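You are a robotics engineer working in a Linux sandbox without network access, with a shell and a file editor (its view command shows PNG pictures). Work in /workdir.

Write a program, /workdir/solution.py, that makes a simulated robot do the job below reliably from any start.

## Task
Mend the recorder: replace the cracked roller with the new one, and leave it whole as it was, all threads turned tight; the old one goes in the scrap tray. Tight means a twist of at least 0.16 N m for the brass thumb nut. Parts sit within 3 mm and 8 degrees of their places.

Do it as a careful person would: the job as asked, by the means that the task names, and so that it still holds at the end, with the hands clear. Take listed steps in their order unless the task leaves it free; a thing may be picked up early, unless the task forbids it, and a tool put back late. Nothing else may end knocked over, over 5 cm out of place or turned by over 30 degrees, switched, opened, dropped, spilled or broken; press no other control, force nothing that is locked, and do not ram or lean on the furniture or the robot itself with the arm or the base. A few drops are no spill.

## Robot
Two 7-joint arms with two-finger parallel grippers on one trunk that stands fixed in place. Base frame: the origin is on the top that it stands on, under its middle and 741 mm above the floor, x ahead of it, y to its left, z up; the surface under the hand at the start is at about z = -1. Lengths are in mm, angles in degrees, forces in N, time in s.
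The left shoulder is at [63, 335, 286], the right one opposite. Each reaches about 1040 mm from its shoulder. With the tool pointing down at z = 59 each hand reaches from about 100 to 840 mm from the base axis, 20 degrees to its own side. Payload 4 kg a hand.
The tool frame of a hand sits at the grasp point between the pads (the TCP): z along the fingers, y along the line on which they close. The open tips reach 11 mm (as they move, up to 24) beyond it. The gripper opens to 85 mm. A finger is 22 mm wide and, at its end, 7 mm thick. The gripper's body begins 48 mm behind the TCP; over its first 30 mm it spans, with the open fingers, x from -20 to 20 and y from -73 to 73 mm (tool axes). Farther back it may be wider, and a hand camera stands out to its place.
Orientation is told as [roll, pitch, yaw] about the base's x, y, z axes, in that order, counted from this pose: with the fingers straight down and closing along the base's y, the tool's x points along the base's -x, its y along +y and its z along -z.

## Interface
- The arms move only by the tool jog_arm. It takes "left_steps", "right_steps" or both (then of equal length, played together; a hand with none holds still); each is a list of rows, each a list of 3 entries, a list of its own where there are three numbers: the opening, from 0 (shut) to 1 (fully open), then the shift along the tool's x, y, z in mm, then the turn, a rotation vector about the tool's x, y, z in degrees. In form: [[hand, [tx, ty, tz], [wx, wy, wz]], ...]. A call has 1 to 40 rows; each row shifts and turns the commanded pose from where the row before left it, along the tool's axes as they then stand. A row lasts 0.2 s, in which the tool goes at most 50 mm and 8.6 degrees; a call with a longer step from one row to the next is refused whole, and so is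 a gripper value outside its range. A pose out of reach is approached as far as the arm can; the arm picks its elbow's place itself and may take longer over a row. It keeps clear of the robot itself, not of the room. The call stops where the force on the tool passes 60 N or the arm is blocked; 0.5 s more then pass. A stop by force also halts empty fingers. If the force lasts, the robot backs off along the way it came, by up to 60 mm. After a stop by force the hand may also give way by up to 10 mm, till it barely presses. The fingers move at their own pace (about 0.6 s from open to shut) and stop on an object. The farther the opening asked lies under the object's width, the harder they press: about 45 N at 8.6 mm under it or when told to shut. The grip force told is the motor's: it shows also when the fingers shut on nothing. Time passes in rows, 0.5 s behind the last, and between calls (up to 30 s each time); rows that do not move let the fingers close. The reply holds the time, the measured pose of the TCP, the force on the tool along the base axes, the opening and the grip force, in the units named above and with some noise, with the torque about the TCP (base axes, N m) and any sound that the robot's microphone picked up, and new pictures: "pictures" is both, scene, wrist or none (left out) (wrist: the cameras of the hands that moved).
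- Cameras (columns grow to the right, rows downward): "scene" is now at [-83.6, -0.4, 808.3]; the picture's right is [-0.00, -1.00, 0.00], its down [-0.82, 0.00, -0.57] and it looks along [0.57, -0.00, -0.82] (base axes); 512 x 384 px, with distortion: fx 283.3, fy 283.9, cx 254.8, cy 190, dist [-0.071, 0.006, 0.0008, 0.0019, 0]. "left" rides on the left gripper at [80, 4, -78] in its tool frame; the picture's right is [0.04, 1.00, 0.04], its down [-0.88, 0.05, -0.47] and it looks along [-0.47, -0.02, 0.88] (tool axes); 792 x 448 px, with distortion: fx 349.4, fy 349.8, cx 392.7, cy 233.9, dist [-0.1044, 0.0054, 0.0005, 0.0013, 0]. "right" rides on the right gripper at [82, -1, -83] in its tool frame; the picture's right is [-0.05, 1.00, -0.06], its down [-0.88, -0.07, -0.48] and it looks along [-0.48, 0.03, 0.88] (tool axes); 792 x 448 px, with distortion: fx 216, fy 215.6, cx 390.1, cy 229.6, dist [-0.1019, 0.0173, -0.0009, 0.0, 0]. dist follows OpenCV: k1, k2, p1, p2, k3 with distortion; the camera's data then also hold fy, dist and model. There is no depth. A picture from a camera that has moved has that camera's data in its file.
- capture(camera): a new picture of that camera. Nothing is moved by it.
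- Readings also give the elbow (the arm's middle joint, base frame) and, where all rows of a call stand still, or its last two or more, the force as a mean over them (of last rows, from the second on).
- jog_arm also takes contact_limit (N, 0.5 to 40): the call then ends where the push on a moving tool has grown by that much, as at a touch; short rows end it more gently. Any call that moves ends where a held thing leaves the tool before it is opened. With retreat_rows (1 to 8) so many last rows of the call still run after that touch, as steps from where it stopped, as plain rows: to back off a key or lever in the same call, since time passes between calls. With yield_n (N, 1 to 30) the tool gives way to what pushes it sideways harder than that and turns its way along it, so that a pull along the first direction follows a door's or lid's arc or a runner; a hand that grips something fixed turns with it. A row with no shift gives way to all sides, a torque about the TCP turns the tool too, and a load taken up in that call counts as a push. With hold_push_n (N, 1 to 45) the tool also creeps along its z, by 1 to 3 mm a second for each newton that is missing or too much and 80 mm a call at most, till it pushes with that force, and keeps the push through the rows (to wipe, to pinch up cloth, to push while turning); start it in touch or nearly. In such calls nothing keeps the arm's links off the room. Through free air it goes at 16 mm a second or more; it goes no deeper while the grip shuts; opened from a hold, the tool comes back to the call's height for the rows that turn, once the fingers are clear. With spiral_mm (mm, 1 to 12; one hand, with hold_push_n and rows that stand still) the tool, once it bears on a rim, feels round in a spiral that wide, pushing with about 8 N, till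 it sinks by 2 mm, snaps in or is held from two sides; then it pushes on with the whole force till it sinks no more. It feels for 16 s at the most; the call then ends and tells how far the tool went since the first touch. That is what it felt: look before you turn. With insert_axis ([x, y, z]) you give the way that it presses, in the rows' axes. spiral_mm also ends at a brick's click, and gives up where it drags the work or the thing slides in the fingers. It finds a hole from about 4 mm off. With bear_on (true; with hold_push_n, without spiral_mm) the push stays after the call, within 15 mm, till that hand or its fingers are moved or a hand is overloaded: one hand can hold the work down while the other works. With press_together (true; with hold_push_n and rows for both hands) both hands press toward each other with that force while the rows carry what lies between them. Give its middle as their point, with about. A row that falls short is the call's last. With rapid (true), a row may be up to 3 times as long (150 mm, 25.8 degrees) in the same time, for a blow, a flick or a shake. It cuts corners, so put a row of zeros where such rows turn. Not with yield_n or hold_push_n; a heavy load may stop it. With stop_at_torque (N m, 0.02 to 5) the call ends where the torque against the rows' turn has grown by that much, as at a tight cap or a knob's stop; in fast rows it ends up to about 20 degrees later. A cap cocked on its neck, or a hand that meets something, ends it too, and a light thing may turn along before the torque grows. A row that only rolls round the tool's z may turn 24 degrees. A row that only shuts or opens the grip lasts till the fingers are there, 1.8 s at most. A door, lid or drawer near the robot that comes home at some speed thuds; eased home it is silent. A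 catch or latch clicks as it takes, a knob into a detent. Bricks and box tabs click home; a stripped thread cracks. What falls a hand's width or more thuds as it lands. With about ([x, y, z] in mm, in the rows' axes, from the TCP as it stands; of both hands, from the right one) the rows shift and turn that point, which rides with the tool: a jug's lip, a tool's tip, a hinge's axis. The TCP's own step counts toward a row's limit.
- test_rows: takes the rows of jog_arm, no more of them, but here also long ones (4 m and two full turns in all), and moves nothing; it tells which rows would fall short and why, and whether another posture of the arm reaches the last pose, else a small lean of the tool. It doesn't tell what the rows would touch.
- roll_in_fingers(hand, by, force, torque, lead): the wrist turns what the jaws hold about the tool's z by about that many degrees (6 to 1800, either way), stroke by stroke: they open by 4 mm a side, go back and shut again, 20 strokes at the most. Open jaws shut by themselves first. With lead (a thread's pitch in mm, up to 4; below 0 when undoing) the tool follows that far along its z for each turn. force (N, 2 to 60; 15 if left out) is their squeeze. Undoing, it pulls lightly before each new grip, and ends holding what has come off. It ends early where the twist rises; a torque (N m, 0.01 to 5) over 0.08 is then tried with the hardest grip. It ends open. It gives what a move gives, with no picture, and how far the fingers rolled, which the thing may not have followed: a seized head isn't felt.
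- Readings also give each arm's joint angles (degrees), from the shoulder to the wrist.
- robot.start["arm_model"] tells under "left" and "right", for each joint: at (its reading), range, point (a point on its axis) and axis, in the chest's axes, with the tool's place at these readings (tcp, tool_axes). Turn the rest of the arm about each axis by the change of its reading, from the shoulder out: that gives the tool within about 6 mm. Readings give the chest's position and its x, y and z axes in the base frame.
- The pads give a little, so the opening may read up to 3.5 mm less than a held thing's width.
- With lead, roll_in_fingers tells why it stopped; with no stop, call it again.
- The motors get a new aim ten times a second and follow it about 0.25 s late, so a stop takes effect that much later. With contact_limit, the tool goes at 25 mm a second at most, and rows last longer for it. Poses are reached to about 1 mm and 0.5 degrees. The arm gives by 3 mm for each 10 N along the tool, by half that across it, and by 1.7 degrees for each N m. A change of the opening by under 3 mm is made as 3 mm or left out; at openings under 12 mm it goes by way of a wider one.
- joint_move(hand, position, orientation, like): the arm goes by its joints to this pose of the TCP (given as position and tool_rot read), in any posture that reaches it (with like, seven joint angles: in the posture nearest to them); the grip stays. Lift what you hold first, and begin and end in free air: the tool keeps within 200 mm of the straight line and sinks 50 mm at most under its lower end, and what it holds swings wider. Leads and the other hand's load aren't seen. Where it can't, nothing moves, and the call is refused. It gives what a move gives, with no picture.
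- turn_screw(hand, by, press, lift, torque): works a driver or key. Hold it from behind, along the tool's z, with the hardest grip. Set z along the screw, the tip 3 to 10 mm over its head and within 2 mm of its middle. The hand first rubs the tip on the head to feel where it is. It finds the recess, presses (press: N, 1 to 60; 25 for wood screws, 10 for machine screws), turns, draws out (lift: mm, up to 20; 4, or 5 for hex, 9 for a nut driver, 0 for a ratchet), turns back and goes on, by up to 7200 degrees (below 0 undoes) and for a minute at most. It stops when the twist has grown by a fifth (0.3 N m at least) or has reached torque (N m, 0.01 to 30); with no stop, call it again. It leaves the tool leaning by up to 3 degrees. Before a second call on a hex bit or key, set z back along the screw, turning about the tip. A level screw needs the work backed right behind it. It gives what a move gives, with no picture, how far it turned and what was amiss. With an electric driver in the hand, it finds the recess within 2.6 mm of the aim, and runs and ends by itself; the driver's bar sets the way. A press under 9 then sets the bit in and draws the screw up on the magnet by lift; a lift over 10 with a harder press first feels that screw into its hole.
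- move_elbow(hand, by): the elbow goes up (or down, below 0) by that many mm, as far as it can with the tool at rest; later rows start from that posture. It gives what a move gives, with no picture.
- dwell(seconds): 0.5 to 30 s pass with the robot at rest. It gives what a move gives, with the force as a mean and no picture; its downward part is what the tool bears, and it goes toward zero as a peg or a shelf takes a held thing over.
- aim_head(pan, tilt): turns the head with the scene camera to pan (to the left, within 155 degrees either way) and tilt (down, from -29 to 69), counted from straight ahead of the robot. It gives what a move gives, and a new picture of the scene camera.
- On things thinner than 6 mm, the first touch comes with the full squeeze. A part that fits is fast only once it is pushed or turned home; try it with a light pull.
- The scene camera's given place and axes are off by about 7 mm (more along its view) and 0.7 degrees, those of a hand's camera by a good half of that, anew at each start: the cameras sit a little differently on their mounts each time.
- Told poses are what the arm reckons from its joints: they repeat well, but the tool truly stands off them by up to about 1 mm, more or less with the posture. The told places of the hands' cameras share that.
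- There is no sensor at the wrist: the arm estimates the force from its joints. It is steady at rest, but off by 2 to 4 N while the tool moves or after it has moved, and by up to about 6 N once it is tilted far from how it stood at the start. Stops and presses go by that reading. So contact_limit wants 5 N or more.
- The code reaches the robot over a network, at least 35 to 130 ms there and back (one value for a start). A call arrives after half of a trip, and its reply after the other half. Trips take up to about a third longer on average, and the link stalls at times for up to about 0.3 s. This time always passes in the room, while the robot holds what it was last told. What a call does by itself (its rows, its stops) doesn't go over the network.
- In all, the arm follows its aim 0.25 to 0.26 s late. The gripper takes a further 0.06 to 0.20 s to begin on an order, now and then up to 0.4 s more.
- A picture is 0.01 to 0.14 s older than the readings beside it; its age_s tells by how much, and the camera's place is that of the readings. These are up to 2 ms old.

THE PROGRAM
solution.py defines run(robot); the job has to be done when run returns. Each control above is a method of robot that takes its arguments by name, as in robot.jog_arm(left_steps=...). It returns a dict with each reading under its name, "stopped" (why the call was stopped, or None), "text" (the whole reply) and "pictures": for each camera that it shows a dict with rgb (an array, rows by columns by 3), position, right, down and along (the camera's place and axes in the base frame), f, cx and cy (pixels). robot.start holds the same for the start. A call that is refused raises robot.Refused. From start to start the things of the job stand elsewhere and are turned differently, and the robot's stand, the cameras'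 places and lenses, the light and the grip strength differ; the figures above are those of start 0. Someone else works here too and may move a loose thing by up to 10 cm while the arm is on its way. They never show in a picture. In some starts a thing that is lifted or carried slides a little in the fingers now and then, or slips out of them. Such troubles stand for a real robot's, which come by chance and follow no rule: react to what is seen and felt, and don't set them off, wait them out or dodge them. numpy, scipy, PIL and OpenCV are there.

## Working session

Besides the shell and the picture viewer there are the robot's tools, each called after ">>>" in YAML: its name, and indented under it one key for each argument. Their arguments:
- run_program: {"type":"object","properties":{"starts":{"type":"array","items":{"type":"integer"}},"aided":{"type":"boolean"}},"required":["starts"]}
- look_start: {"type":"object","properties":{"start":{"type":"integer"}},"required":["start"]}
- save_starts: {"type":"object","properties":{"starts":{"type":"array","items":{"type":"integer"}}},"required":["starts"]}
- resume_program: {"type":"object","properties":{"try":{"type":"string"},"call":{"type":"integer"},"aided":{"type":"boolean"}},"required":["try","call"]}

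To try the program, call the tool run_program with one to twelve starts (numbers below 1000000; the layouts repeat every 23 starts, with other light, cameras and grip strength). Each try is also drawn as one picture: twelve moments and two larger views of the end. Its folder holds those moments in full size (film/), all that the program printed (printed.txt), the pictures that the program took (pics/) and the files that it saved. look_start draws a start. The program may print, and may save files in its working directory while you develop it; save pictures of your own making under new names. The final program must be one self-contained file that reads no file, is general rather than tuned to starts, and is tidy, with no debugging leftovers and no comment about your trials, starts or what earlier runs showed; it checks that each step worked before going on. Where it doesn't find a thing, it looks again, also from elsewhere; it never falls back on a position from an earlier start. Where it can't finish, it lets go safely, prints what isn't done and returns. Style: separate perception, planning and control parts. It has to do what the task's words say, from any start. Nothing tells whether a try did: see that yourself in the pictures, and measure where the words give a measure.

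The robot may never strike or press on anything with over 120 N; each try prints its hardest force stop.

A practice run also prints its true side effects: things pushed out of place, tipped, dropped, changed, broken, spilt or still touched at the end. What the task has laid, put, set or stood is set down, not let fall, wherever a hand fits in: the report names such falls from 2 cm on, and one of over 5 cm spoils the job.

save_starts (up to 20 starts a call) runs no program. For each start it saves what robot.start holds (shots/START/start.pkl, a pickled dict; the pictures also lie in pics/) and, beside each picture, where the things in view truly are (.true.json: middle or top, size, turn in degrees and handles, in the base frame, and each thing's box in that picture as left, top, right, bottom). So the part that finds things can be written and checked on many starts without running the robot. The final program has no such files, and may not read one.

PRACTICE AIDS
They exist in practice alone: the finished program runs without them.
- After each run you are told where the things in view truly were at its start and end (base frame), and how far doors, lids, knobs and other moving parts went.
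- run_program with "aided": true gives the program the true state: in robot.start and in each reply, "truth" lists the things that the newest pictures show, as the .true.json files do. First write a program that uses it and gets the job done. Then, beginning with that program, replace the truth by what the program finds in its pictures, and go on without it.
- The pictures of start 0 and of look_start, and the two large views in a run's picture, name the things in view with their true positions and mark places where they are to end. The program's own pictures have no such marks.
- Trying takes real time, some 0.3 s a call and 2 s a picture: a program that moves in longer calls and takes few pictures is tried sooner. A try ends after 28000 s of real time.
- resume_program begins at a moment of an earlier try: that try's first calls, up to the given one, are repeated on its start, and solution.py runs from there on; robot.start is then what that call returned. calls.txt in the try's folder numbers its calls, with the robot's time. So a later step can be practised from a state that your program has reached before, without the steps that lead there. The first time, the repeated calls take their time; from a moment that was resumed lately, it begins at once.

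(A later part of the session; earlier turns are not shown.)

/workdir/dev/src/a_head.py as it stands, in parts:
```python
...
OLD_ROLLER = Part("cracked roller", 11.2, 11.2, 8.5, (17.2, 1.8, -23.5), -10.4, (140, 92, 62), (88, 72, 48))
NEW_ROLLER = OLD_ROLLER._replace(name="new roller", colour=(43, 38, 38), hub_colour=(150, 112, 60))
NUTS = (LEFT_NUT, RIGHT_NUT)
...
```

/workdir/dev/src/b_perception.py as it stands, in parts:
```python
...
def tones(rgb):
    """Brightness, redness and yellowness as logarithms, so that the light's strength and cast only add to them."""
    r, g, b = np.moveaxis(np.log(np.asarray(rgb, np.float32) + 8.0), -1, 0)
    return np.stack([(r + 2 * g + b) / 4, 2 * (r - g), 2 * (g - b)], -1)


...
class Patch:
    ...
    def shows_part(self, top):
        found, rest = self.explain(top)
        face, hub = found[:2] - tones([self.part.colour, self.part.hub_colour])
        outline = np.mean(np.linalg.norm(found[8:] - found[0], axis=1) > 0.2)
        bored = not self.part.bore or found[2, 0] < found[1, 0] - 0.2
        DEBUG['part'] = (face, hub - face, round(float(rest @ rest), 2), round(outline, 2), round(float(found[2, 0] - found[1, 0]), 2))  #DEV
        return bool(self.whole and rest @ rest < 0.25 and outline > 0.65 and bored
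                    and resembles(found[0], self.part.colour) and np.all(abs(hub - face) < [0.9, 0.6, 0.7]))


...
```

```bash
cd /workdir && cat dev/src/e_job.py
```

```text
# ======================================================================================================================
# The job
# ======================================================================================================================

class Repair:
    """The steps of the repair, each with its check."""

    # Yaw from the recorder's, height, and slopes ahead and aside of the views that set up a hand's camera.
    COVER_VIEWS = [(70, 150, 0.25, -0.3), (20, 150, 0.25, 0.4), (20, 145, 0.25, -0.4), (65, 145, 0.7, 0.0),
                   (110, 145, 0.6, 0.0), (160, 145, 0.25, 0.4), (160, 150, 0.25, -0.4), (110, 145, 0.25, 0.3)]
    SURVEY = [(-240, -50), (-160, 80), (0, 90), (240, -40), (160, 80), (-380, -50), (380, -40), (0, -190)]

    def __init__(self, robot):
        self.robot = robot
        readings = dict(robot.start)
        self.hands = [Hand(robot, side, readings) for side in ("left", "right")]
        self.bench = None
        self.deck_views = {}

    # Getting about

    def other(self, hand):
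        return self.hands[hand is self.hands[0]]

    def nearer_hand(self, point):
        return max(self.hands, key=lambda hand: hand.arm.spare_reach(point))

    def able_hands(self, *points):
        return [hand for hand in self.hands if all(self.bench.can_work(hand.arm, point) for point in points)]

    def travel(self, hand, pose):
        """Takes the hand to a pose: straight if that way is clear, else over the top of everything."""
        self.other(hand).withdraw()
        shift, turn = pose.position - hand.position, hand.turn_to(*pose)
        way = [Pose(hand.position + k * shift, hand.attitude + k * turn) for k in np.linspace(0, 1, 25)]
        if hand.held_width or min(self.bench.room(stage, hand.opening) for stage in way) < 10:
            hand.rise_to(self.bench.safe_z)
            hand.move(*pose.raised(max(self.bench.safe_z - pose.position[2], 0)))
        if np.linalg.norm(pose.position - hand.position) > 2 or max(abs(hand.turn_to(*pose))) > 2:
            hand.move(*pose)

    # Finding things

    def spot_recorder(self):
        area = Grid(Frame([550, 0, 90]), 550, 300, 4)
        recorder = find_recorder(View(self.robot.capture(camera="scene")["pictures"]["scene"]), area)
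        for pan, tilt in ((0, 45), (25, 50), (-25, 50)):
            recorder = recorder or find_recorder(View(self.robot.aim_head(pan=pan, tilt=tilt)["pictures"]["scene"]), area)
        if recorder is None:
            raise Trouble("the recorder is not to be seen")
        return recorder

    def get_bearings(self):
        """Finds the recorder, feels its height, sets up both hand cameras on its cover and maps the mat."""
        for hand in self.hands:
            hand.withdraw()
        self.bench = bench = Bench(self.spot_recorder())
        left, right = self.hands
        for turn, height in ((105, 220), (75, 200), (120, 240)):
            self.travel(left, left.arm.viewpoint(bench.recorder.origin, bench.recorder.yaw + turn, height))
            first_view = left.look()
            if cover := find_cover(first_view, bench.recorder, 55, 9):
                break
        else:
            raise Trouble("the head cover is not to be seen")
        bench.recorder = cover
        left.grip(0)
        self.travel(left, Pose(cover.origin + 50 * UP, (0, 0, cover.yaw + 90)))
        if not left.feel_to(cover.origin[2], 1.0):
            raise Trouble("the head cover is not to be felt")
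        bench.recorder = Frame(at_height(cover.origin, left.position[2] - tip_length(0)), cover.yaw, cover.scale)
        left.rise_to(bench.safe_z)

        left.mount, recorder, count = calibrate([first_view, *self.view_cover(left)], bench.recorder, [20, 20, 0.05, 5, 0.1])
        if count < 4:
            raise Trouble("the views of the head cover do not agree")
        self.bench = Bench(recorder)
        self.deck_views[left] = self.view_deck(left), recorder
        DEV.frame('recorder', recorder, left.mount, count)  #DEV
        self.survey(recorder.at(240, -40, MAT_W))
        right.mount, seen, count = calibrate(self.view_cover(right), recorder, [0.7, 0.7, 0.05, 0.3, 0.002])
        right.bias = seen.origin - recorder.origin
        DEV.frame('right', seen, right.mount, count)  #DEV
        self.deck_views[right] = self.deck_views[left]
        self.survey(recorder.at(-240, -50, MAT_W))

    def view_cover(self, hand):
        views, recorder = [], self.bench.recorder
        hand.grip(FULL_OPENING)
        for turn, *place in self.COVER_VIEWS:
            pose = hand.arm.viewpoint(recorder.origin, recorder.yaw + turn, *place)
            if hand.arm.reaches(pose):
                self.travel(hand, pose)
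                views.append(hand.look())
        return views

    def view_deck(self, hand):
        recorder = self.bench.recorder
        self.travel(hand, hand.arm.viewpoint(recorder.at(0, 15, DECK_W), recorder.yaw + 100, 185))
        return hand.look()

    def check_recorder(self, hand):
        """Measures anew where the recorder stands; gives the last view of its deck."""
        for _ in range(5):
            view = self.view_deck(hand)
            guess = self.bench.recorder
            found = follow_recorder(view, guess, *self.deck_views[hand])
            self.bench.recorder = found or Frame(at_height((rough := self.spot_recorder()).origin, guess.origin[2]),
                                                 rough.yaw, guess.scale)
            DEV.frame('follow ' + hand.side, self.bench.recorder, found and found.origin - guess.origin)  #DEV
            if found and level_distance(found.origin, guess.origin) < 2:
                return view
        raise Trouble("the recorder cannot be placed again")

    def survey(self, point, hand=None):
        """Looks at the mat around a point, and notes its bare places, the tray and the block."""
        bench, point = self.bench, at_height(point, self.bench.mat_z)
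        hand = hand or self.nearer_hand(point)
        hand.rise_to(bench.safe_z)
        self.travel(hand, hand.arm.overview(point, 290))
        view = hand.look()
        bench.map_mat(view)
        area = Grid(Frame(point + 15 * UP), 170, 170, 2)
        bench.tray = find_slab(view, area, TRAY_HALF, TRAY_COLOUR, 1) or bench.tray
        area = Grid(Frame(point + BLOCK_HEIGHT * UP), 130, 130, 1.5)
        bench.block = bench.block or find_slab(view, area, BLOCK_HALF, WOOD_COLOUR, bench.scale)
        DEV.slabs(bench)  #DEV
        return view

    def surveys(self, near=None):
        """Views of ever more of the table, the first of them around a point."""
        if near is not None:
            yield self.survey(near), near
        for u, v in self.SURVEY:
            point = self.bench.recorder.at(u, v)
            yield self.survey(point), point

    def detect(self, view, part, near, radius):
        """The frame of a loose part within a radius of a guess of its top, or None."""
        bench = self.bench
        if part is COVER:
            return find_cover(view, Frame(near, bench.loose[COVER].yaw, bench.scale), radius, 45)
        others = [bench.place(other).origin for other in {*bench.fitted, *bench.loose} - {part}]
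        for top in find_parts(view, part, Grid(Frame(near), radius, radius, 1), bench.scale):
            if (all(np.linalg.norm(view.project(top) - view.project(other)) > 8 for other in others)
                    and (top[2] > bench.mat_z + 50 or bench.in_sight(view.position, top))):
                return Frame(top, bench.recorder.yaw, bench.scale)

    def search(self, part):
        bench = self.bench
        for view, point in self.surveys(bench.loose[part].origin if part in bench.loose else None):
            if found := self.detect(view, part, bench.standing(part, point).origin, 170):
                bench.loose[part] = found
                return
        raise Trouble(f"the {part.name} is nowhere to be seen")

    # Handling parts

    def take_loose(self, hand, part):
        """Looks closely at a loose part and picks it up; tells whether it has it."""
        bench, guess = self.bench, self.bench.loose[part]
        grasp = bench.best_grasp(hand.arm, part)
        if grasp is None:
            raise Trouble(f"there is no room for the fingers at the {part.name}")
        hand.grip(bench.opening(part))
        poses = [hand.arm.viewpoint(guess.origin, grasp.attitude[2], height) for height in (135, 170, 205, 240)]
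        poses = [pose for pose in poses if bench.room(pose, hand.opening) > 10 and bench.can_work(hand.arm, pose.position)]
        self.travel(hand, [*poses, grasp.raised(100)][0])
        views = [hand.look()]
        found = self.detect(views[0], part, guess.origin, 40)
        if found is None:
            DEV.say('not at its place', part)  #DEV
            self.search(part)
            return False
        bench.loose[part] = found
        if level_distance(found.origin, guess.origin) > 6:
            DEV.say('moved', part)  #DEV
            return False
        self.travel(hand, bench.grasp(part, found.origin, grasp.attitude[2]).raised(part.depth + 26))
        views.append(hand.look())
        if part is COVER:
            again = self.detect(views[1], part, found.origin, 10)
            top = found.origin if again and level_distance(again.origin, found.origin) < 2 else None
        else:
            top = fit_part(views, part, found.origin, bench.scale)
        DEV.found(part, found, top, bench)  #DEV
        if top is None:
            return False
        bench.loose[part] = Frame(top, found.yaw, bench.scale)
        self.square = abs(top[2] - bench.standing(part, top).origin[2]) < 3.5 and not bench.near_block(part, top)
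        if self.square:
            eye = views[0].position
            share = (bench.standing(part, top).origin[2] - eye[2]) / (top[2] - eye[2])
            bench.loose[part] = bench.standing(part, eye + share * (top - eye), found.yaw)
        grasp = bench.best_grasp(hand.arm, part)
        return grasp is not None and self.pick(hand, part, grasp)

    def pick(self, hand, part, grasp):
        """Comes down over a part and shuts on it; tells whether it has it."""
        hand.grip(self.bench.opening(part))
        above = grasp.raised(part.depth + 6)
        self.travel(hand, above.raised(12))
        hand.settle(*above)
        blocked = hand.feel_to(grasp.position[2], 3) and hand.position[2] > grasp.position[2] + 2.5
        if not blocked:
            hand.settle(*grasp)
        if blocked or not hand.seize(2 * part.radius * self.bench.scale):
            DEV.say('pick failed', part, blocked, hand.width)  #DEV
            self.let_go(hand, part)
            return False
        self.sink = hand.position[2] - self.bench.place(part).origin[2]
        DEV.held('picked', hand, part)  #DEV
        return True

    def let_go(self, hand, part):
        hand.grip(self.bench.opening(part))
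        hand.shift((part.depth + 14) * UP, 8)

    def lift_off(self, hand, part):
        """Draws the held part off its post."""
        top = self.bench.recorder.at(0, 0, part.post + part.height + 4)[2]
        if hand.feel_to(top + self.sink, 4):
            raise Trouble(f"the {part.name} does not come off")
        self.bench.fitted.discard(part)

    def set_down(self, hand, part, place, grasp=None):
        """Stands the held part at a place, by touch."""
        yaw = place.yaw if part is COVER else hand.arm.easy_yaw(place.origin)
        grasp = grasp or Pose(place.origin + self.sink * UP, (0, 0, yaw))
        self.travel(hand, grasp.raised(25))
        DEV.held('over the mat', hand, part)  #DEV
        if not (hand.feel_to(grasp.position[2] + 4, 5) or hand.feel_to(grasp.position[2] - 15)):
            raise Trouble("no ground")
        DEV.say('set down', part, hand.position - grasp.position)  #DEV
        self.bench.loose[part] = place
        self.let_go(hand, part)

    def park(self, hand, part, also_for=None):
        arms = [each.arm for each in (hand, also_for) if each]
        place = self.bench.free_place(part, arms)
        if place is None:
            raise Trouble(f"there is no free place for the {part.name}")
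        self.set_down(hand, part, place)

    def fetch(self, part, goal):
        """Gets a loose part squarely into a hand that reaches the goal, and gives that hand."""
        bench = self.bench
        if part not in bench.loose:
            self.search(part)
        for _ in range(10):
            spot = bench.loose[part].origin
            hands = self.able_hands(spot, goal) or self.able_hands(spot)
            if not hands:
                raise Trouble(f"the {part.name} is out of reach")
            hand = max(hands, key=lambda each: each.arm.spare_reach(spot))
            if self.take_loose(hand, part):
                square = self.square and abs(hand.position[2] - bench.grasp(part, bench.standing(part, spot).origin, 0).position[2]) < 1.5
                if square and hand in self.able_hands(goal):
                    return hand
                self.park(hand, part, None if hand in self.able_hands(goal) else self.other(hand))
        raise Trouble(f"the {part.name} cannot be picked up")

    # Taking apart

    def stroke(self, hand, nut, sense, rise, squeeze):
        """Takes a new hold on a nut that stands so far above its seat, with the wrist wound up for a long turn."""
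        position = self.bench.seat_grasp(nut).raised(rise).position
        attitude = (0, 0, hand.arm.easy_yaw(position) + sense * STROKE / 2)
        hand.grip(self.bench.opening(nut))
        hand.roll(-hand.turn_to(position, attitude)[2])
        hand.settle(position, (0, 0, hand.attitude[2]))
        if not hand.seize(2 * nut.radius * self.bench.scale, squeeze):
            raise Lost

    def unscrew(self, nut):
        hand = self.hands[0]
        if not self.pick(hand, nut, self.bench.seat_grasp(nut)):
            raise Trouble(f"the {nut.name} is not on its stud")
        for count in range(16):
            rise = min(count * STROKE / 360 * PITCH, THREAD)
            self.stroke(hand, nut, -1, rise, 5 if 0 < count < 9 else 10)
            hand.roll(-STROKE)
            DEV.nut(hand, nut, count)  #DEV
            if count >= 7:
                if not hand.feel_to(hand.position[2] + 14):
                    break
        else:
            raise Trouble(f"the {nut.name} does not come off")
        self.bench.fitted.discard(nut)
        self.park(hand, nut)

    def take_off(self, part, hand):
        if not self.pick(hand, part, self.bench.seat_grasp(part)):
            raise Trouble(f"the {part.name} is not in its seat")
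        self.lift_off(hand, part)

    def pull_cap(self):
        """Pulls the cap off with the arm slanted, for strength, while the other hand holds the recorder down."""
        bench, recorder = self.bench, self.bench.recorder
        hand = self.nearer_hand(recorder.at(CAP.seat[0] + 8, 0))
        holder, sign = self.other(hand), hand.arm.sign
        attitude = (0, SLANT, recorder.yaw + 90 - 90 * sign)

        def grasp_at(top):
            corner = tool_axes(attitude) @ [-11, 0, tip_length(2 * CAP.radius)]
            return Pose(top - 13 * UP - corner + 2 * sign * heading(recorder.yaw), attitude)

        grasp = grasp_at(bench.seat(CAP).origin)
        holder.withdraw()
        hand.grip(bench.opening(CAP))
        hand.rise_to(bench.safe_z + 60)
        hand.repose(*grasp.raised(130), elbow_out=True)
        hand.move(*grasp.raised(45))
        hand.set_elbow(500)
        hand.settle(*grasp.raised(35))
        DEV.snap(hand)  #DEV
        if hand.feel_to(grasp.position[2], 4):
            raise Trouble("something is in the way at the cap")
        hand.settle(*grasp)

        lean = (-25 * sign, 0, recorder.yaw + 90)
        hold = Pose(recorder.at(CAP.seat[0] - 32 * sign, 29, DECK_W) - tool_axes(lean)[:, 2] * tip_length(0), lean)
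        holder.grip(0)
        holder.repose(hold.position + 130 * UP - 100 * sign * heading(recorder.yaw), lean)
        holder.move(*hold.raised(65))
        holder.move(*hold.raised(20), step=10)
        holder.zero_force()
        if not holder.feel_to(hold.position[2] - 8):
            raise Trouble("the deck is not to be felt")
        DEV.say('hold', CAP, holder.position - hold.position)  #DEV
        holder.bear(33)
        hand.zero_force()
        if not hand.seize(2 * CAP.radius * bench.scale, 12):
            raise Trouble("the cap is not in its seat")
        off = hand.bear(-52, "pop")
        DEV.say('pull', CAP, off, hand.side, hand.strain)  #DEV
        if not off:
            hand.ease()
        holder.ease()
        holder.rise_to(bench.safe_z)
        holder.shift(60 * UP - 100 * sign * heading(recorder.yaw))
        holder.withdraw()
        if not off:
            raise Trouble("the cap does not come off")
        bench.fitted.discard(CAP)
        DEV.held('pulled', hand, CAP)  #DEV
        place = bench.free_place(CAP, [hand.arm], grasp_at)
        hand.rise_to(bench.safe_z + 20)
        hand.set_elbow(700)
        self.set_down(hand, CAP, place, grasp_at(place.origin).raised(3))
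        hand.withdraw()

    def scrap_old_roller(self):
        bench = self.bench
        for _ in self.surveys() if bench.tray is None else ():
            if bench.tray:
                break
        hands = self.able_hands(bench.seat(OLD_ROLLER).origin, bench.tray.origin)
        hand = hands[-1] if hands else self.hands[0]
        self.take_off(OLD_ROLLER, hand)
        if not hands:
            self.park(hand, OLD_ROLLER, self.other(hand))
            hand = self.fetch(OLD_ROLLER, bench.tray.origin)
        self.survey(bench.tray.origin + 60 * heading(hand.arm.easy_yaw(bench.tray.origin)), hand)
        place = bench.standing(OLD_ROLLER, bench.tray.origin)
        self.set_down(hand, OLD_ROLLER, Frame(place.origin + TRAY_FLOOR * UP, place.yaw, place.scale))

    # Putting together

    def gap_seen(self, hand, part, rise=0.0):
        """How far from its seat a part seems to be."""
        seat = self.bench.seat(part)
        if part is COVER:
            found = find_cover(hand.look(), seat, 8, 3)
            top = found and found.origin
        else:
            top = fit_part([hand.look()], part, seat.origin + rise * UP, seat.scale)
        return np.inf if top is None else level_distance(top, seat.origin)

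    def put_on(self, part, rise=0.0):
        """Slides a loose part down its post till it is so far above its seat; gives the hand, which still holds it."""
        bench = self.bench
        for _ in range(5):
            hand = self.fetch(part, bench.seat(part).origin)
            attitude = bench.seat_grasp(part).attitude
            if part in NUTS:
                attitude = (0, 0, hand.arm.easy_yaw(bench.seat(part).origin) + STROKE / 2)
            home = Pose(bench.seat(part).origin + (self.sink + rise) * UP, attitude)
            above = home.raised((part.post + part.height - part.seat[2]) * bench.scale + 4 - rise)
            self.travel(hand, above.raised(6))
            hand.settle(*above)
            DEV.held('over the post', hand, part)  #DEV
            touched = hand.feel_to(home.position[2] - 8)
            DEV.say('put on', part, touched, hand.position - home.position)  #DEV
            DEV.say('gap seen', part, self.gap_seen(hand, part, rise), DEBUG['part'])  #DEV
            DEV.held('touching', hand, part)  #DEV
            if hand.position[2] > home.position[2] + 2 and self.gap_seen(hand, part, rise) > 1.5:
                hand.jog([hand.row()] * 5, hold_push_n=6, spiral_mm=3)
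                touched = hand.feel_to(home.position[2] - 8)
                DEV.say('spiral', part, touched, hand.position - home.position)  #DEV
            if touched and (abs(hand.position[2] - home.position[2]) < 2 or self.gap_seen(hand, part, rise) < 1.5):
                return hand
            hand.rise_to(above.position[2], 4)
            self.park(hand, part)
            self.check_recorder(hand)
        raise Trouble(f"the {part.name} does not go on")

    def fit(self, part):
        hand = self.put_on(part)
        self.let_go(hand, part)
        self.bench.fitted.add(part)
        del self.bench.loose[part]
        self.check_recorder(hand)
        DEV.seated(part, self.bench)  #DEV

    def press_cap(self):
        hand = self.put_on(CAP, 1.0)
        hand.seize(hand.width, 12)
        hand.zero_force()
        snapped = hand.bear(52, "snap")
        DEV.say('press', CAP, snapped, hand.force)  #DEV
        hand.ease()
        self.let_go(hand, CAP)
        self.bench.fitted.add(CAP)
        del self.bench.loose[CAP]
        self.check_recorder(self.hands[0])
        DEV.seated(CAP, self.bench)  #DEV

    def screw_on(self, nut):
        hand = self.put_on(nut, THREAD)
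        hand.roll(STROKE, 12, hold_push_n=5)
        caught = hand.feel_to(hand.position[2] + 12)
        DEV.nut(hand, nut, caught)  #DEV
        if not caught:
            raise Trouble("the thread has not caught")
        self.bench.fitted.add(nut)
        del self.bench.loose[nut]
        for count in range(1, 8):
            self.stroke(hand, nut, 1, max(THREAD - count * STROKE / 360 * PITCH, 0), 3.5)
            hand.roll(STROKE)
            DEV.nut(hand, nut, count)  #DEV
        for _ in range(4):
            self.stroke(hand, nut, 1, 0, 12)
            twists = []
            while len(twists) < STROKE / 4 and np.sum(twists[-4:]) < 4 * 0.28 and np.sum(twists[-24:]) < 24 * 0.2:
                hand.roll(4)
                twists.append(hand.reading("torque")[2])
            DEV.say('twists', nut, np.array(twists[-14:]), len(twists))  #DEV
            DEV.nut(hand, nut, 'end')  #DEV
            if len(twists) < STROKE / 4:
                break
        self.let_go(hand, nut)
        hand.withdraw()
        self.check_recorder(hand)
        DEV.seated(nut, self.bench)  #DEV

    def mend(self):
        left = self.hands[0]
        self.get_bearings()
        self.search(NEW_ROLLER)
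        self.bench.loose[COVER] = spot = self.bench.free_place(COVER, [left.arm])
        self.bench.loose[COVER._replace(name="room for the cover")] = self.bench.loose.pop(COVER)
        for nut in NUTS:
            DEV.mark(self, nut.name)  #DEV
            self.unscrew(nut)
            left.withdraw()
            self.check_recorder(left)
        del self.bench.loose[COVER._replace(name="room for the cover")]
        self.take_off(COVER, left)
        self.set_down(left, COVER, spot)
        view = self.check_recorder(left)
        top = fit_part([view], CAP, self.bench.seat(CAP).origin, self.bench.scale)
        DEV.say('spindle', CAP, top is not None and self.bench.recorder.to_local(top))  #DEV
        DEV.seated(CAP, self.bench)  #DEV
        DEV.mark(self, 'pull cap')  #DEV
        self.pull_cap()
        self.check_recorder(left)
        self.take_off(SPACER, left)
        self.park(left, SPACER)
        self.check_recorder(left)
        DEV.mark(self, 'old')  #DEV
        self.scrap_old_roller()
        DEV.mark(self, 'new')  #DEV
        self.fit(NEW_ROLLER)
        self.fit(SPACER)
        self.press_cap()
        self.fit(COVER)
        for nut in NUTS:
            DEV.mark(self, nut.name)  #DEV
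            self.screw_on(nut)
        for hand in self.hands:
            hand.withdraw()


STROKE, PITCH, THREAD, SLANT = 280.0, 1.0, 5.0, 42.0


def run(robot):
    robot = DEV.attach(robot)  #DEV
    repair = Repair(robot)
    DEV.repair = repair  #DEV
    try:
        repair.mend()
    except (Trouble, Lost, robot.Refused) as trouble:
        print("Not done:", repr(trouble))
        DEV.post_mortem()  #DEV
```

```bash
cd /workdir && cat dev/hook.py dev/build.py dev/env.py dev/notes.sh dev/mont.py; ls; ls runs | tail -20
```

```text
import pickle, time, traceback
DEBUG={}
class Spy:
    """development only: counts calls, keeps pictures with the truth"""
    def attach(s,robot,n0=0):
        np.set_printoptions(precision=2,suppress=True,linewidth=200)
        s._r=robot; s.start=robot.start; s.Refused=robot.Refused; s.n=n0; s.truth=[]; s.t=0; s.log=open('trace.txt','w'); s.notes=open('notes.txt','w'); s.last=dict(robot.start); s.repair=None; s.seen={}
        return s
    def p(s,*a): print(s.n,round(s.t),*a,file=s.notes,flush=True)
    def true(s,part,near):
        name={'cover':'head cover','cap':'roller cap','spacer':'roller spacer','left nut':'brass thumb nut','right nut':'brass thumb nut'}.get(part.name,part.name)
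        return min([t for t in s.truth or [] if t['name']==name],key=lambda t:np.linalg.norm(np.array(t['centre'])-near),default=None)
    def top(s,t): return np.array([*t['centre'][:2],t['foot_top_z'][1]])
    def say(s,what,part,*a): s.p(what,part.name,*a)
    def frame(s,what,F,*a):
        t=s.true(COVER,F.origin); r=[t for t in s.truth or [] if t['name']=='reel tape recorder']
        s.p(what,F.origin,round(F.yaw,2),round(F.scale,3),t and (s.top(t),t['yaw']),r and r[0]['centre'],*a)
    def slabs(s,b):
        t=[t for t in s.truth or [] if t['name']=='scrap tray']
        s.p('slabs',b.tray and (b.tray.origin[:2],b.tray.yaw),t and (t[0]['centre'],t[0]['yaw']),b.block and b.recorder.to_local(b.block.origin)[:2])
    def found(s,part,found,top,b):
        t=s.true(part,found.origin); T=s.top(t) if t else found.origin
        s.p('found',part.name,'one',(found.origin-T)[:2],'two',top is not None and (top-T,round(top[2]-b.standing(part,top).origin[2],1)),t and t['tilt'],*(DEBUG['part'] if part is not COVER else ()))
    def snap(s,h):
        if s.truth: h.look()
    def held(s,what,h,part):
        s.snap(h); t=s.true(part,h.position)
        s.p(what,part.name,h.side[0],'w',h.width,t and (h.axes.T@(np.array(t['centre'])-h.position),t['tilt']))
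    def nut(s,h,part,k):
        s.p('nut',k,'z',h.position[2].round(1),'F',h.force,'T',h.reading('torque')[2],'ez',h.reading('elbow')[2],'q',h.reading('joint angles')[[2,6]])
    def seated(s,part,b):
        t=s.true(part,b.seat(part).origin); s.p('seated',part.name,t and (s.top(t)-b.seat(part).origin,t['tilt']))
    def mark(s,rep,what):
        s.p('==',what)
        pickle.dump(s.freeze(rep),open(f'state{s.n:04d}.pkl','wb'))
    def freeze(s,rep):
        b=rep.bench; fr=lambda F:F and (F.origin.tolist(),F.yaw,F.scale)
        return dict(recorder=fr(b.recorder),fitted=[p.name for p in b.fitted],loose={p.name:fr(F) for p,F in b.loose.items()},tray=fr(b.tray),block=fr(b.block),bare=b.bare,mat=fr(b.mat.frame),hands=[(h.mount,h.bias) for h in rep.hands])
    def post_mortem(s):
        s.p('FAILED',[x.name for x in traceback.extract_tb(__import__('sys').exc_info()[2])])
        for h in s.repair.hands: h.look()
        s.dwell(seconds=2); s.capture(camera='scene')
        if s.repair.bench: s.mark(s.repair,'end')
    def __getattr__(s,name):
        f=getattr(s._r,name)
        def call(**k):
            s.n+=1
            try: r=f(**k)
            except Exception as e:
                print(s.n,name,'REFUSED',e,file=s.log,flush=True); raise
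            s.last.update(r); s.t=s.last['time_s']
            side=k.get('hand') or ('left' if 'left_steps' in k else 'right' if 'right_steps' in k else None)
            where='>'.join(x.name for x in traceback.extract_stack()[:-1] if x.name not in('run','<module>','jog','<lambda>','main','_run','mend','shift','_run_module_as_main','_run_code'))[-60:]
            if side:
                g=lambda n:r.get(side+'_'+n)
                extra=[l for l in r['text'].split('\n') if not l.startswith(('left_','right_','chest','head ','time')) and 'joints allow' not in l]
                extra=[e.replace('the force on the tool changed by as much as was asked','TOUCH').split('; the commanded')[0][:140] for e in extra]
                print(s.n,s.t,where,side[0],g('position'),g('tool_rot'),'F',g('wrist_force'),'T',g('torque')[2],'w',g('grip_width'),g('grasp_force'),'q',[round(x) for x in g('joint angles')],'ez',round(g('elbow')[2]),extra or '',file=s.log,flush=True)
                for e in extra:
                    if 'TOUCH' not in e: s.p('  !',where,e)
            else: print(s.n,s.t,where,name,k,file=s.log,flush=True)
            for c,p in (r.get('pictures') or {}).items():
                p=dict(p); p['rgb']=cv2.imencode('.png',np.asarray(p['rgb']))[1]
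                h=s.repair and {h.side:h for h in s.repair.hands}.get(c)
                pickle.dump({'pic':p,'truth':r.get('truth'),'p':s.last.get(c+'_position'),'rot':s.last.get(c+'_tool_rot'),'w':s.last.get(c+'_grip_width'),'where':where,'mount':h and h.mount,'bias':h and h.bias,
                             'state':s.repair and s.repair.bench and {k:v for k,v in s.freeze(s.repair).items() if k!='bare'}},open(f'v{s.n:04d}_{c}.pkl','wb'))
                s.truth=r.get('truth')
            return r
        return call
DEV=Spy()
import glob,sys,re
s=''.join(open(f).read() for f in sorted(glob.glob('/workdir/dev/src/*.py')))
if len(sys.argv)>1 and sys.argv[1]=='final': s=''.join(l for l in s.splitlines(True) if not l.rstrip().endswith('#DEV'))
else: s+=open('/workdir/dev/hook.py').read()
open('/workdir/solution.py','w').write(s); compile(s,'solution.py','exec'); print(len(s.splitlines()),'lines')
import os,glob,pickle,sys,time
os.chdir('/workdir'); sys.path.insert(0,'/workdir/dev')
DEBUG={}
for _f in sorted(glob.glob('/workdir/dev/src/*.py')): exec(compile(open(_f).read(),_f,'exec'))
from mont import mont
np.set_printoptions(precision=2,suppress=True,linewidth=200)
def load(f):
    d=pickle.load(open(f,'rb')); p=dict(d['pic'])
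    if p['rgb'].ndim<3: p['rgb']=cv2.imdecode(p['rgb'],1)
    tool=d['R'] if 'R' in d else tool_axes(d['rot']) if d.get('rot') is not None else np.eye(3)
    v=View(p,tool,0 if d.get('bias') is None else d['bias']); v.truth=d['truth'] or []; v.file=f; v.d=d
    if d.get('mount') is not None: v.mount(d['mount'])
    return v
def true(v,name): return [t for t in v.truth if t['name']==name]
def crop(v,c,half=24,step=0.25,yaw=90):
    return np.ascontiguousarray(v.sample(Grid(Frame(c,yaw),half,half,step).points())[:,:,::-1].clip(0,255).astype(np.uint8))
TN={LEFT_NUT:'brass thumb nut',CAP:'roller cap',SPACER:'roller spacer',OLD_ROLLER:'cracked roller',NEW_ROLLER:'new roller'}
#!/bin/bash
sed -e 's/array(//g; s/np.float64(//g; s/)//g; s/  */ /g; s/\[ /[/g; s/ \]/]/g' "$@"
import sys,cv2,numpy as np,pickle
def load(f):
    if f.endswith('.pkl'):
        d=pickle.load(open(f,'rb')); d=d.get('pic',d); im=d['rgb']
        if im.ndim<3: im=cv2.imdecode(im,1)
        return im[:,:,::-1].copy()
    return cv2.imread(f)
def mont(ims,cols):
    h=max(i.shape[0] for i in ims); w=max(i.shape[1] for i in ims)
    ims=[cv2.copyMakeBorder(i,0,h-i.shape[0],0,w-i.shape[1],0) for i in ims]
    while len(ims)%cols: ims.append(ims[0]*0)
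    return np.vstack([np.hstack(ims[i:i+cols]) for i in range(0,len(ims),cols)])
if __name__=='__main__':
    out,cols,rot=sys.argv[1],int(sys.argv[2]),int(sys.argv[3])
    ims=[]
    for f in sys.argv[4:]:
        im=np.ascontiguousarray(np.rot90(load(f),rot)); cv2.putText(im,'/'.join(f.split('/')[-2:]),(5,15),0,.5,(0,255,255),1); ims.append(im)
    cv2.imwrite(out,mont(ims,cols))
dev
pics
runs
shots
solution.py
start0
tmp
023_start0
024_start0
025_start0
026_start0
027_start1
027_start12
027_start14
027_start16
027_start18
027_start2
027_start22
027_start3
027_start4
027_start5
027_start8
027_start9
028_start0
028_start1
028_start16
029_start0
```

```bash
cd /workdir && sed -i 's/np.all(abs(hub - face) < \[0.9, 0.6, 0.7\])/np.all(abs(hub - face) < [1.0, 0.6, 0.75])/; ' dev/src/b_perception.py && sed -i 's/hub_colour=(150, 112, 60))/hub_colour=(178, 138, 84))/' dev/src/a_head.py && python - <<'E'
exec(open('/workdir/dev/env.py').read())
print(tones((178,138,84))-tones((150,112,60)))
E
cat tmp/t3.py; python dev/build.py
```

```text
[ 0.21 -0.07 -0.21]
exec(open('/workdir/dev/env.py').read())
M=pickle.load(open('tmp/M.pkl','rb'))
ims=[]
for d in sorted(glob.glob('runs/027_start*')):
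    m,*F=M[d,'right']; F=Frame(*F)
    for f in sorted(glob.glob(d+f'/v*_right.pkl'))[-2:]:
        v=load(f).mount(m); t=true(v,'new roller')
        if not t or v.position[2]<300: continue
        c=np.array([*t[0]['centre'][:2],t[0]['foot_top_z'][1]])
        t0=time.time(); out=[]
        for p in find_parts(v,NEW_ROLLER,Grid(Frame(F.at(-150,-20,-109.7+11.2),F.yaw),260,200,1),F.scale):
            out.append(((p-c)[:2].round(1).tolist(),round(DEBUG['score'],2)))
        t1=time.time()-t0
        fit_part([v],NEW_ROLLER,c,F.scale)
        print(f[9:],out,*DEBUG['part'],round(t1,1))
        ims.append(crop(v,c,30,0.4))
cv2.imwrite('tmp/m.png',mont(ims,8))
1308 lines
```

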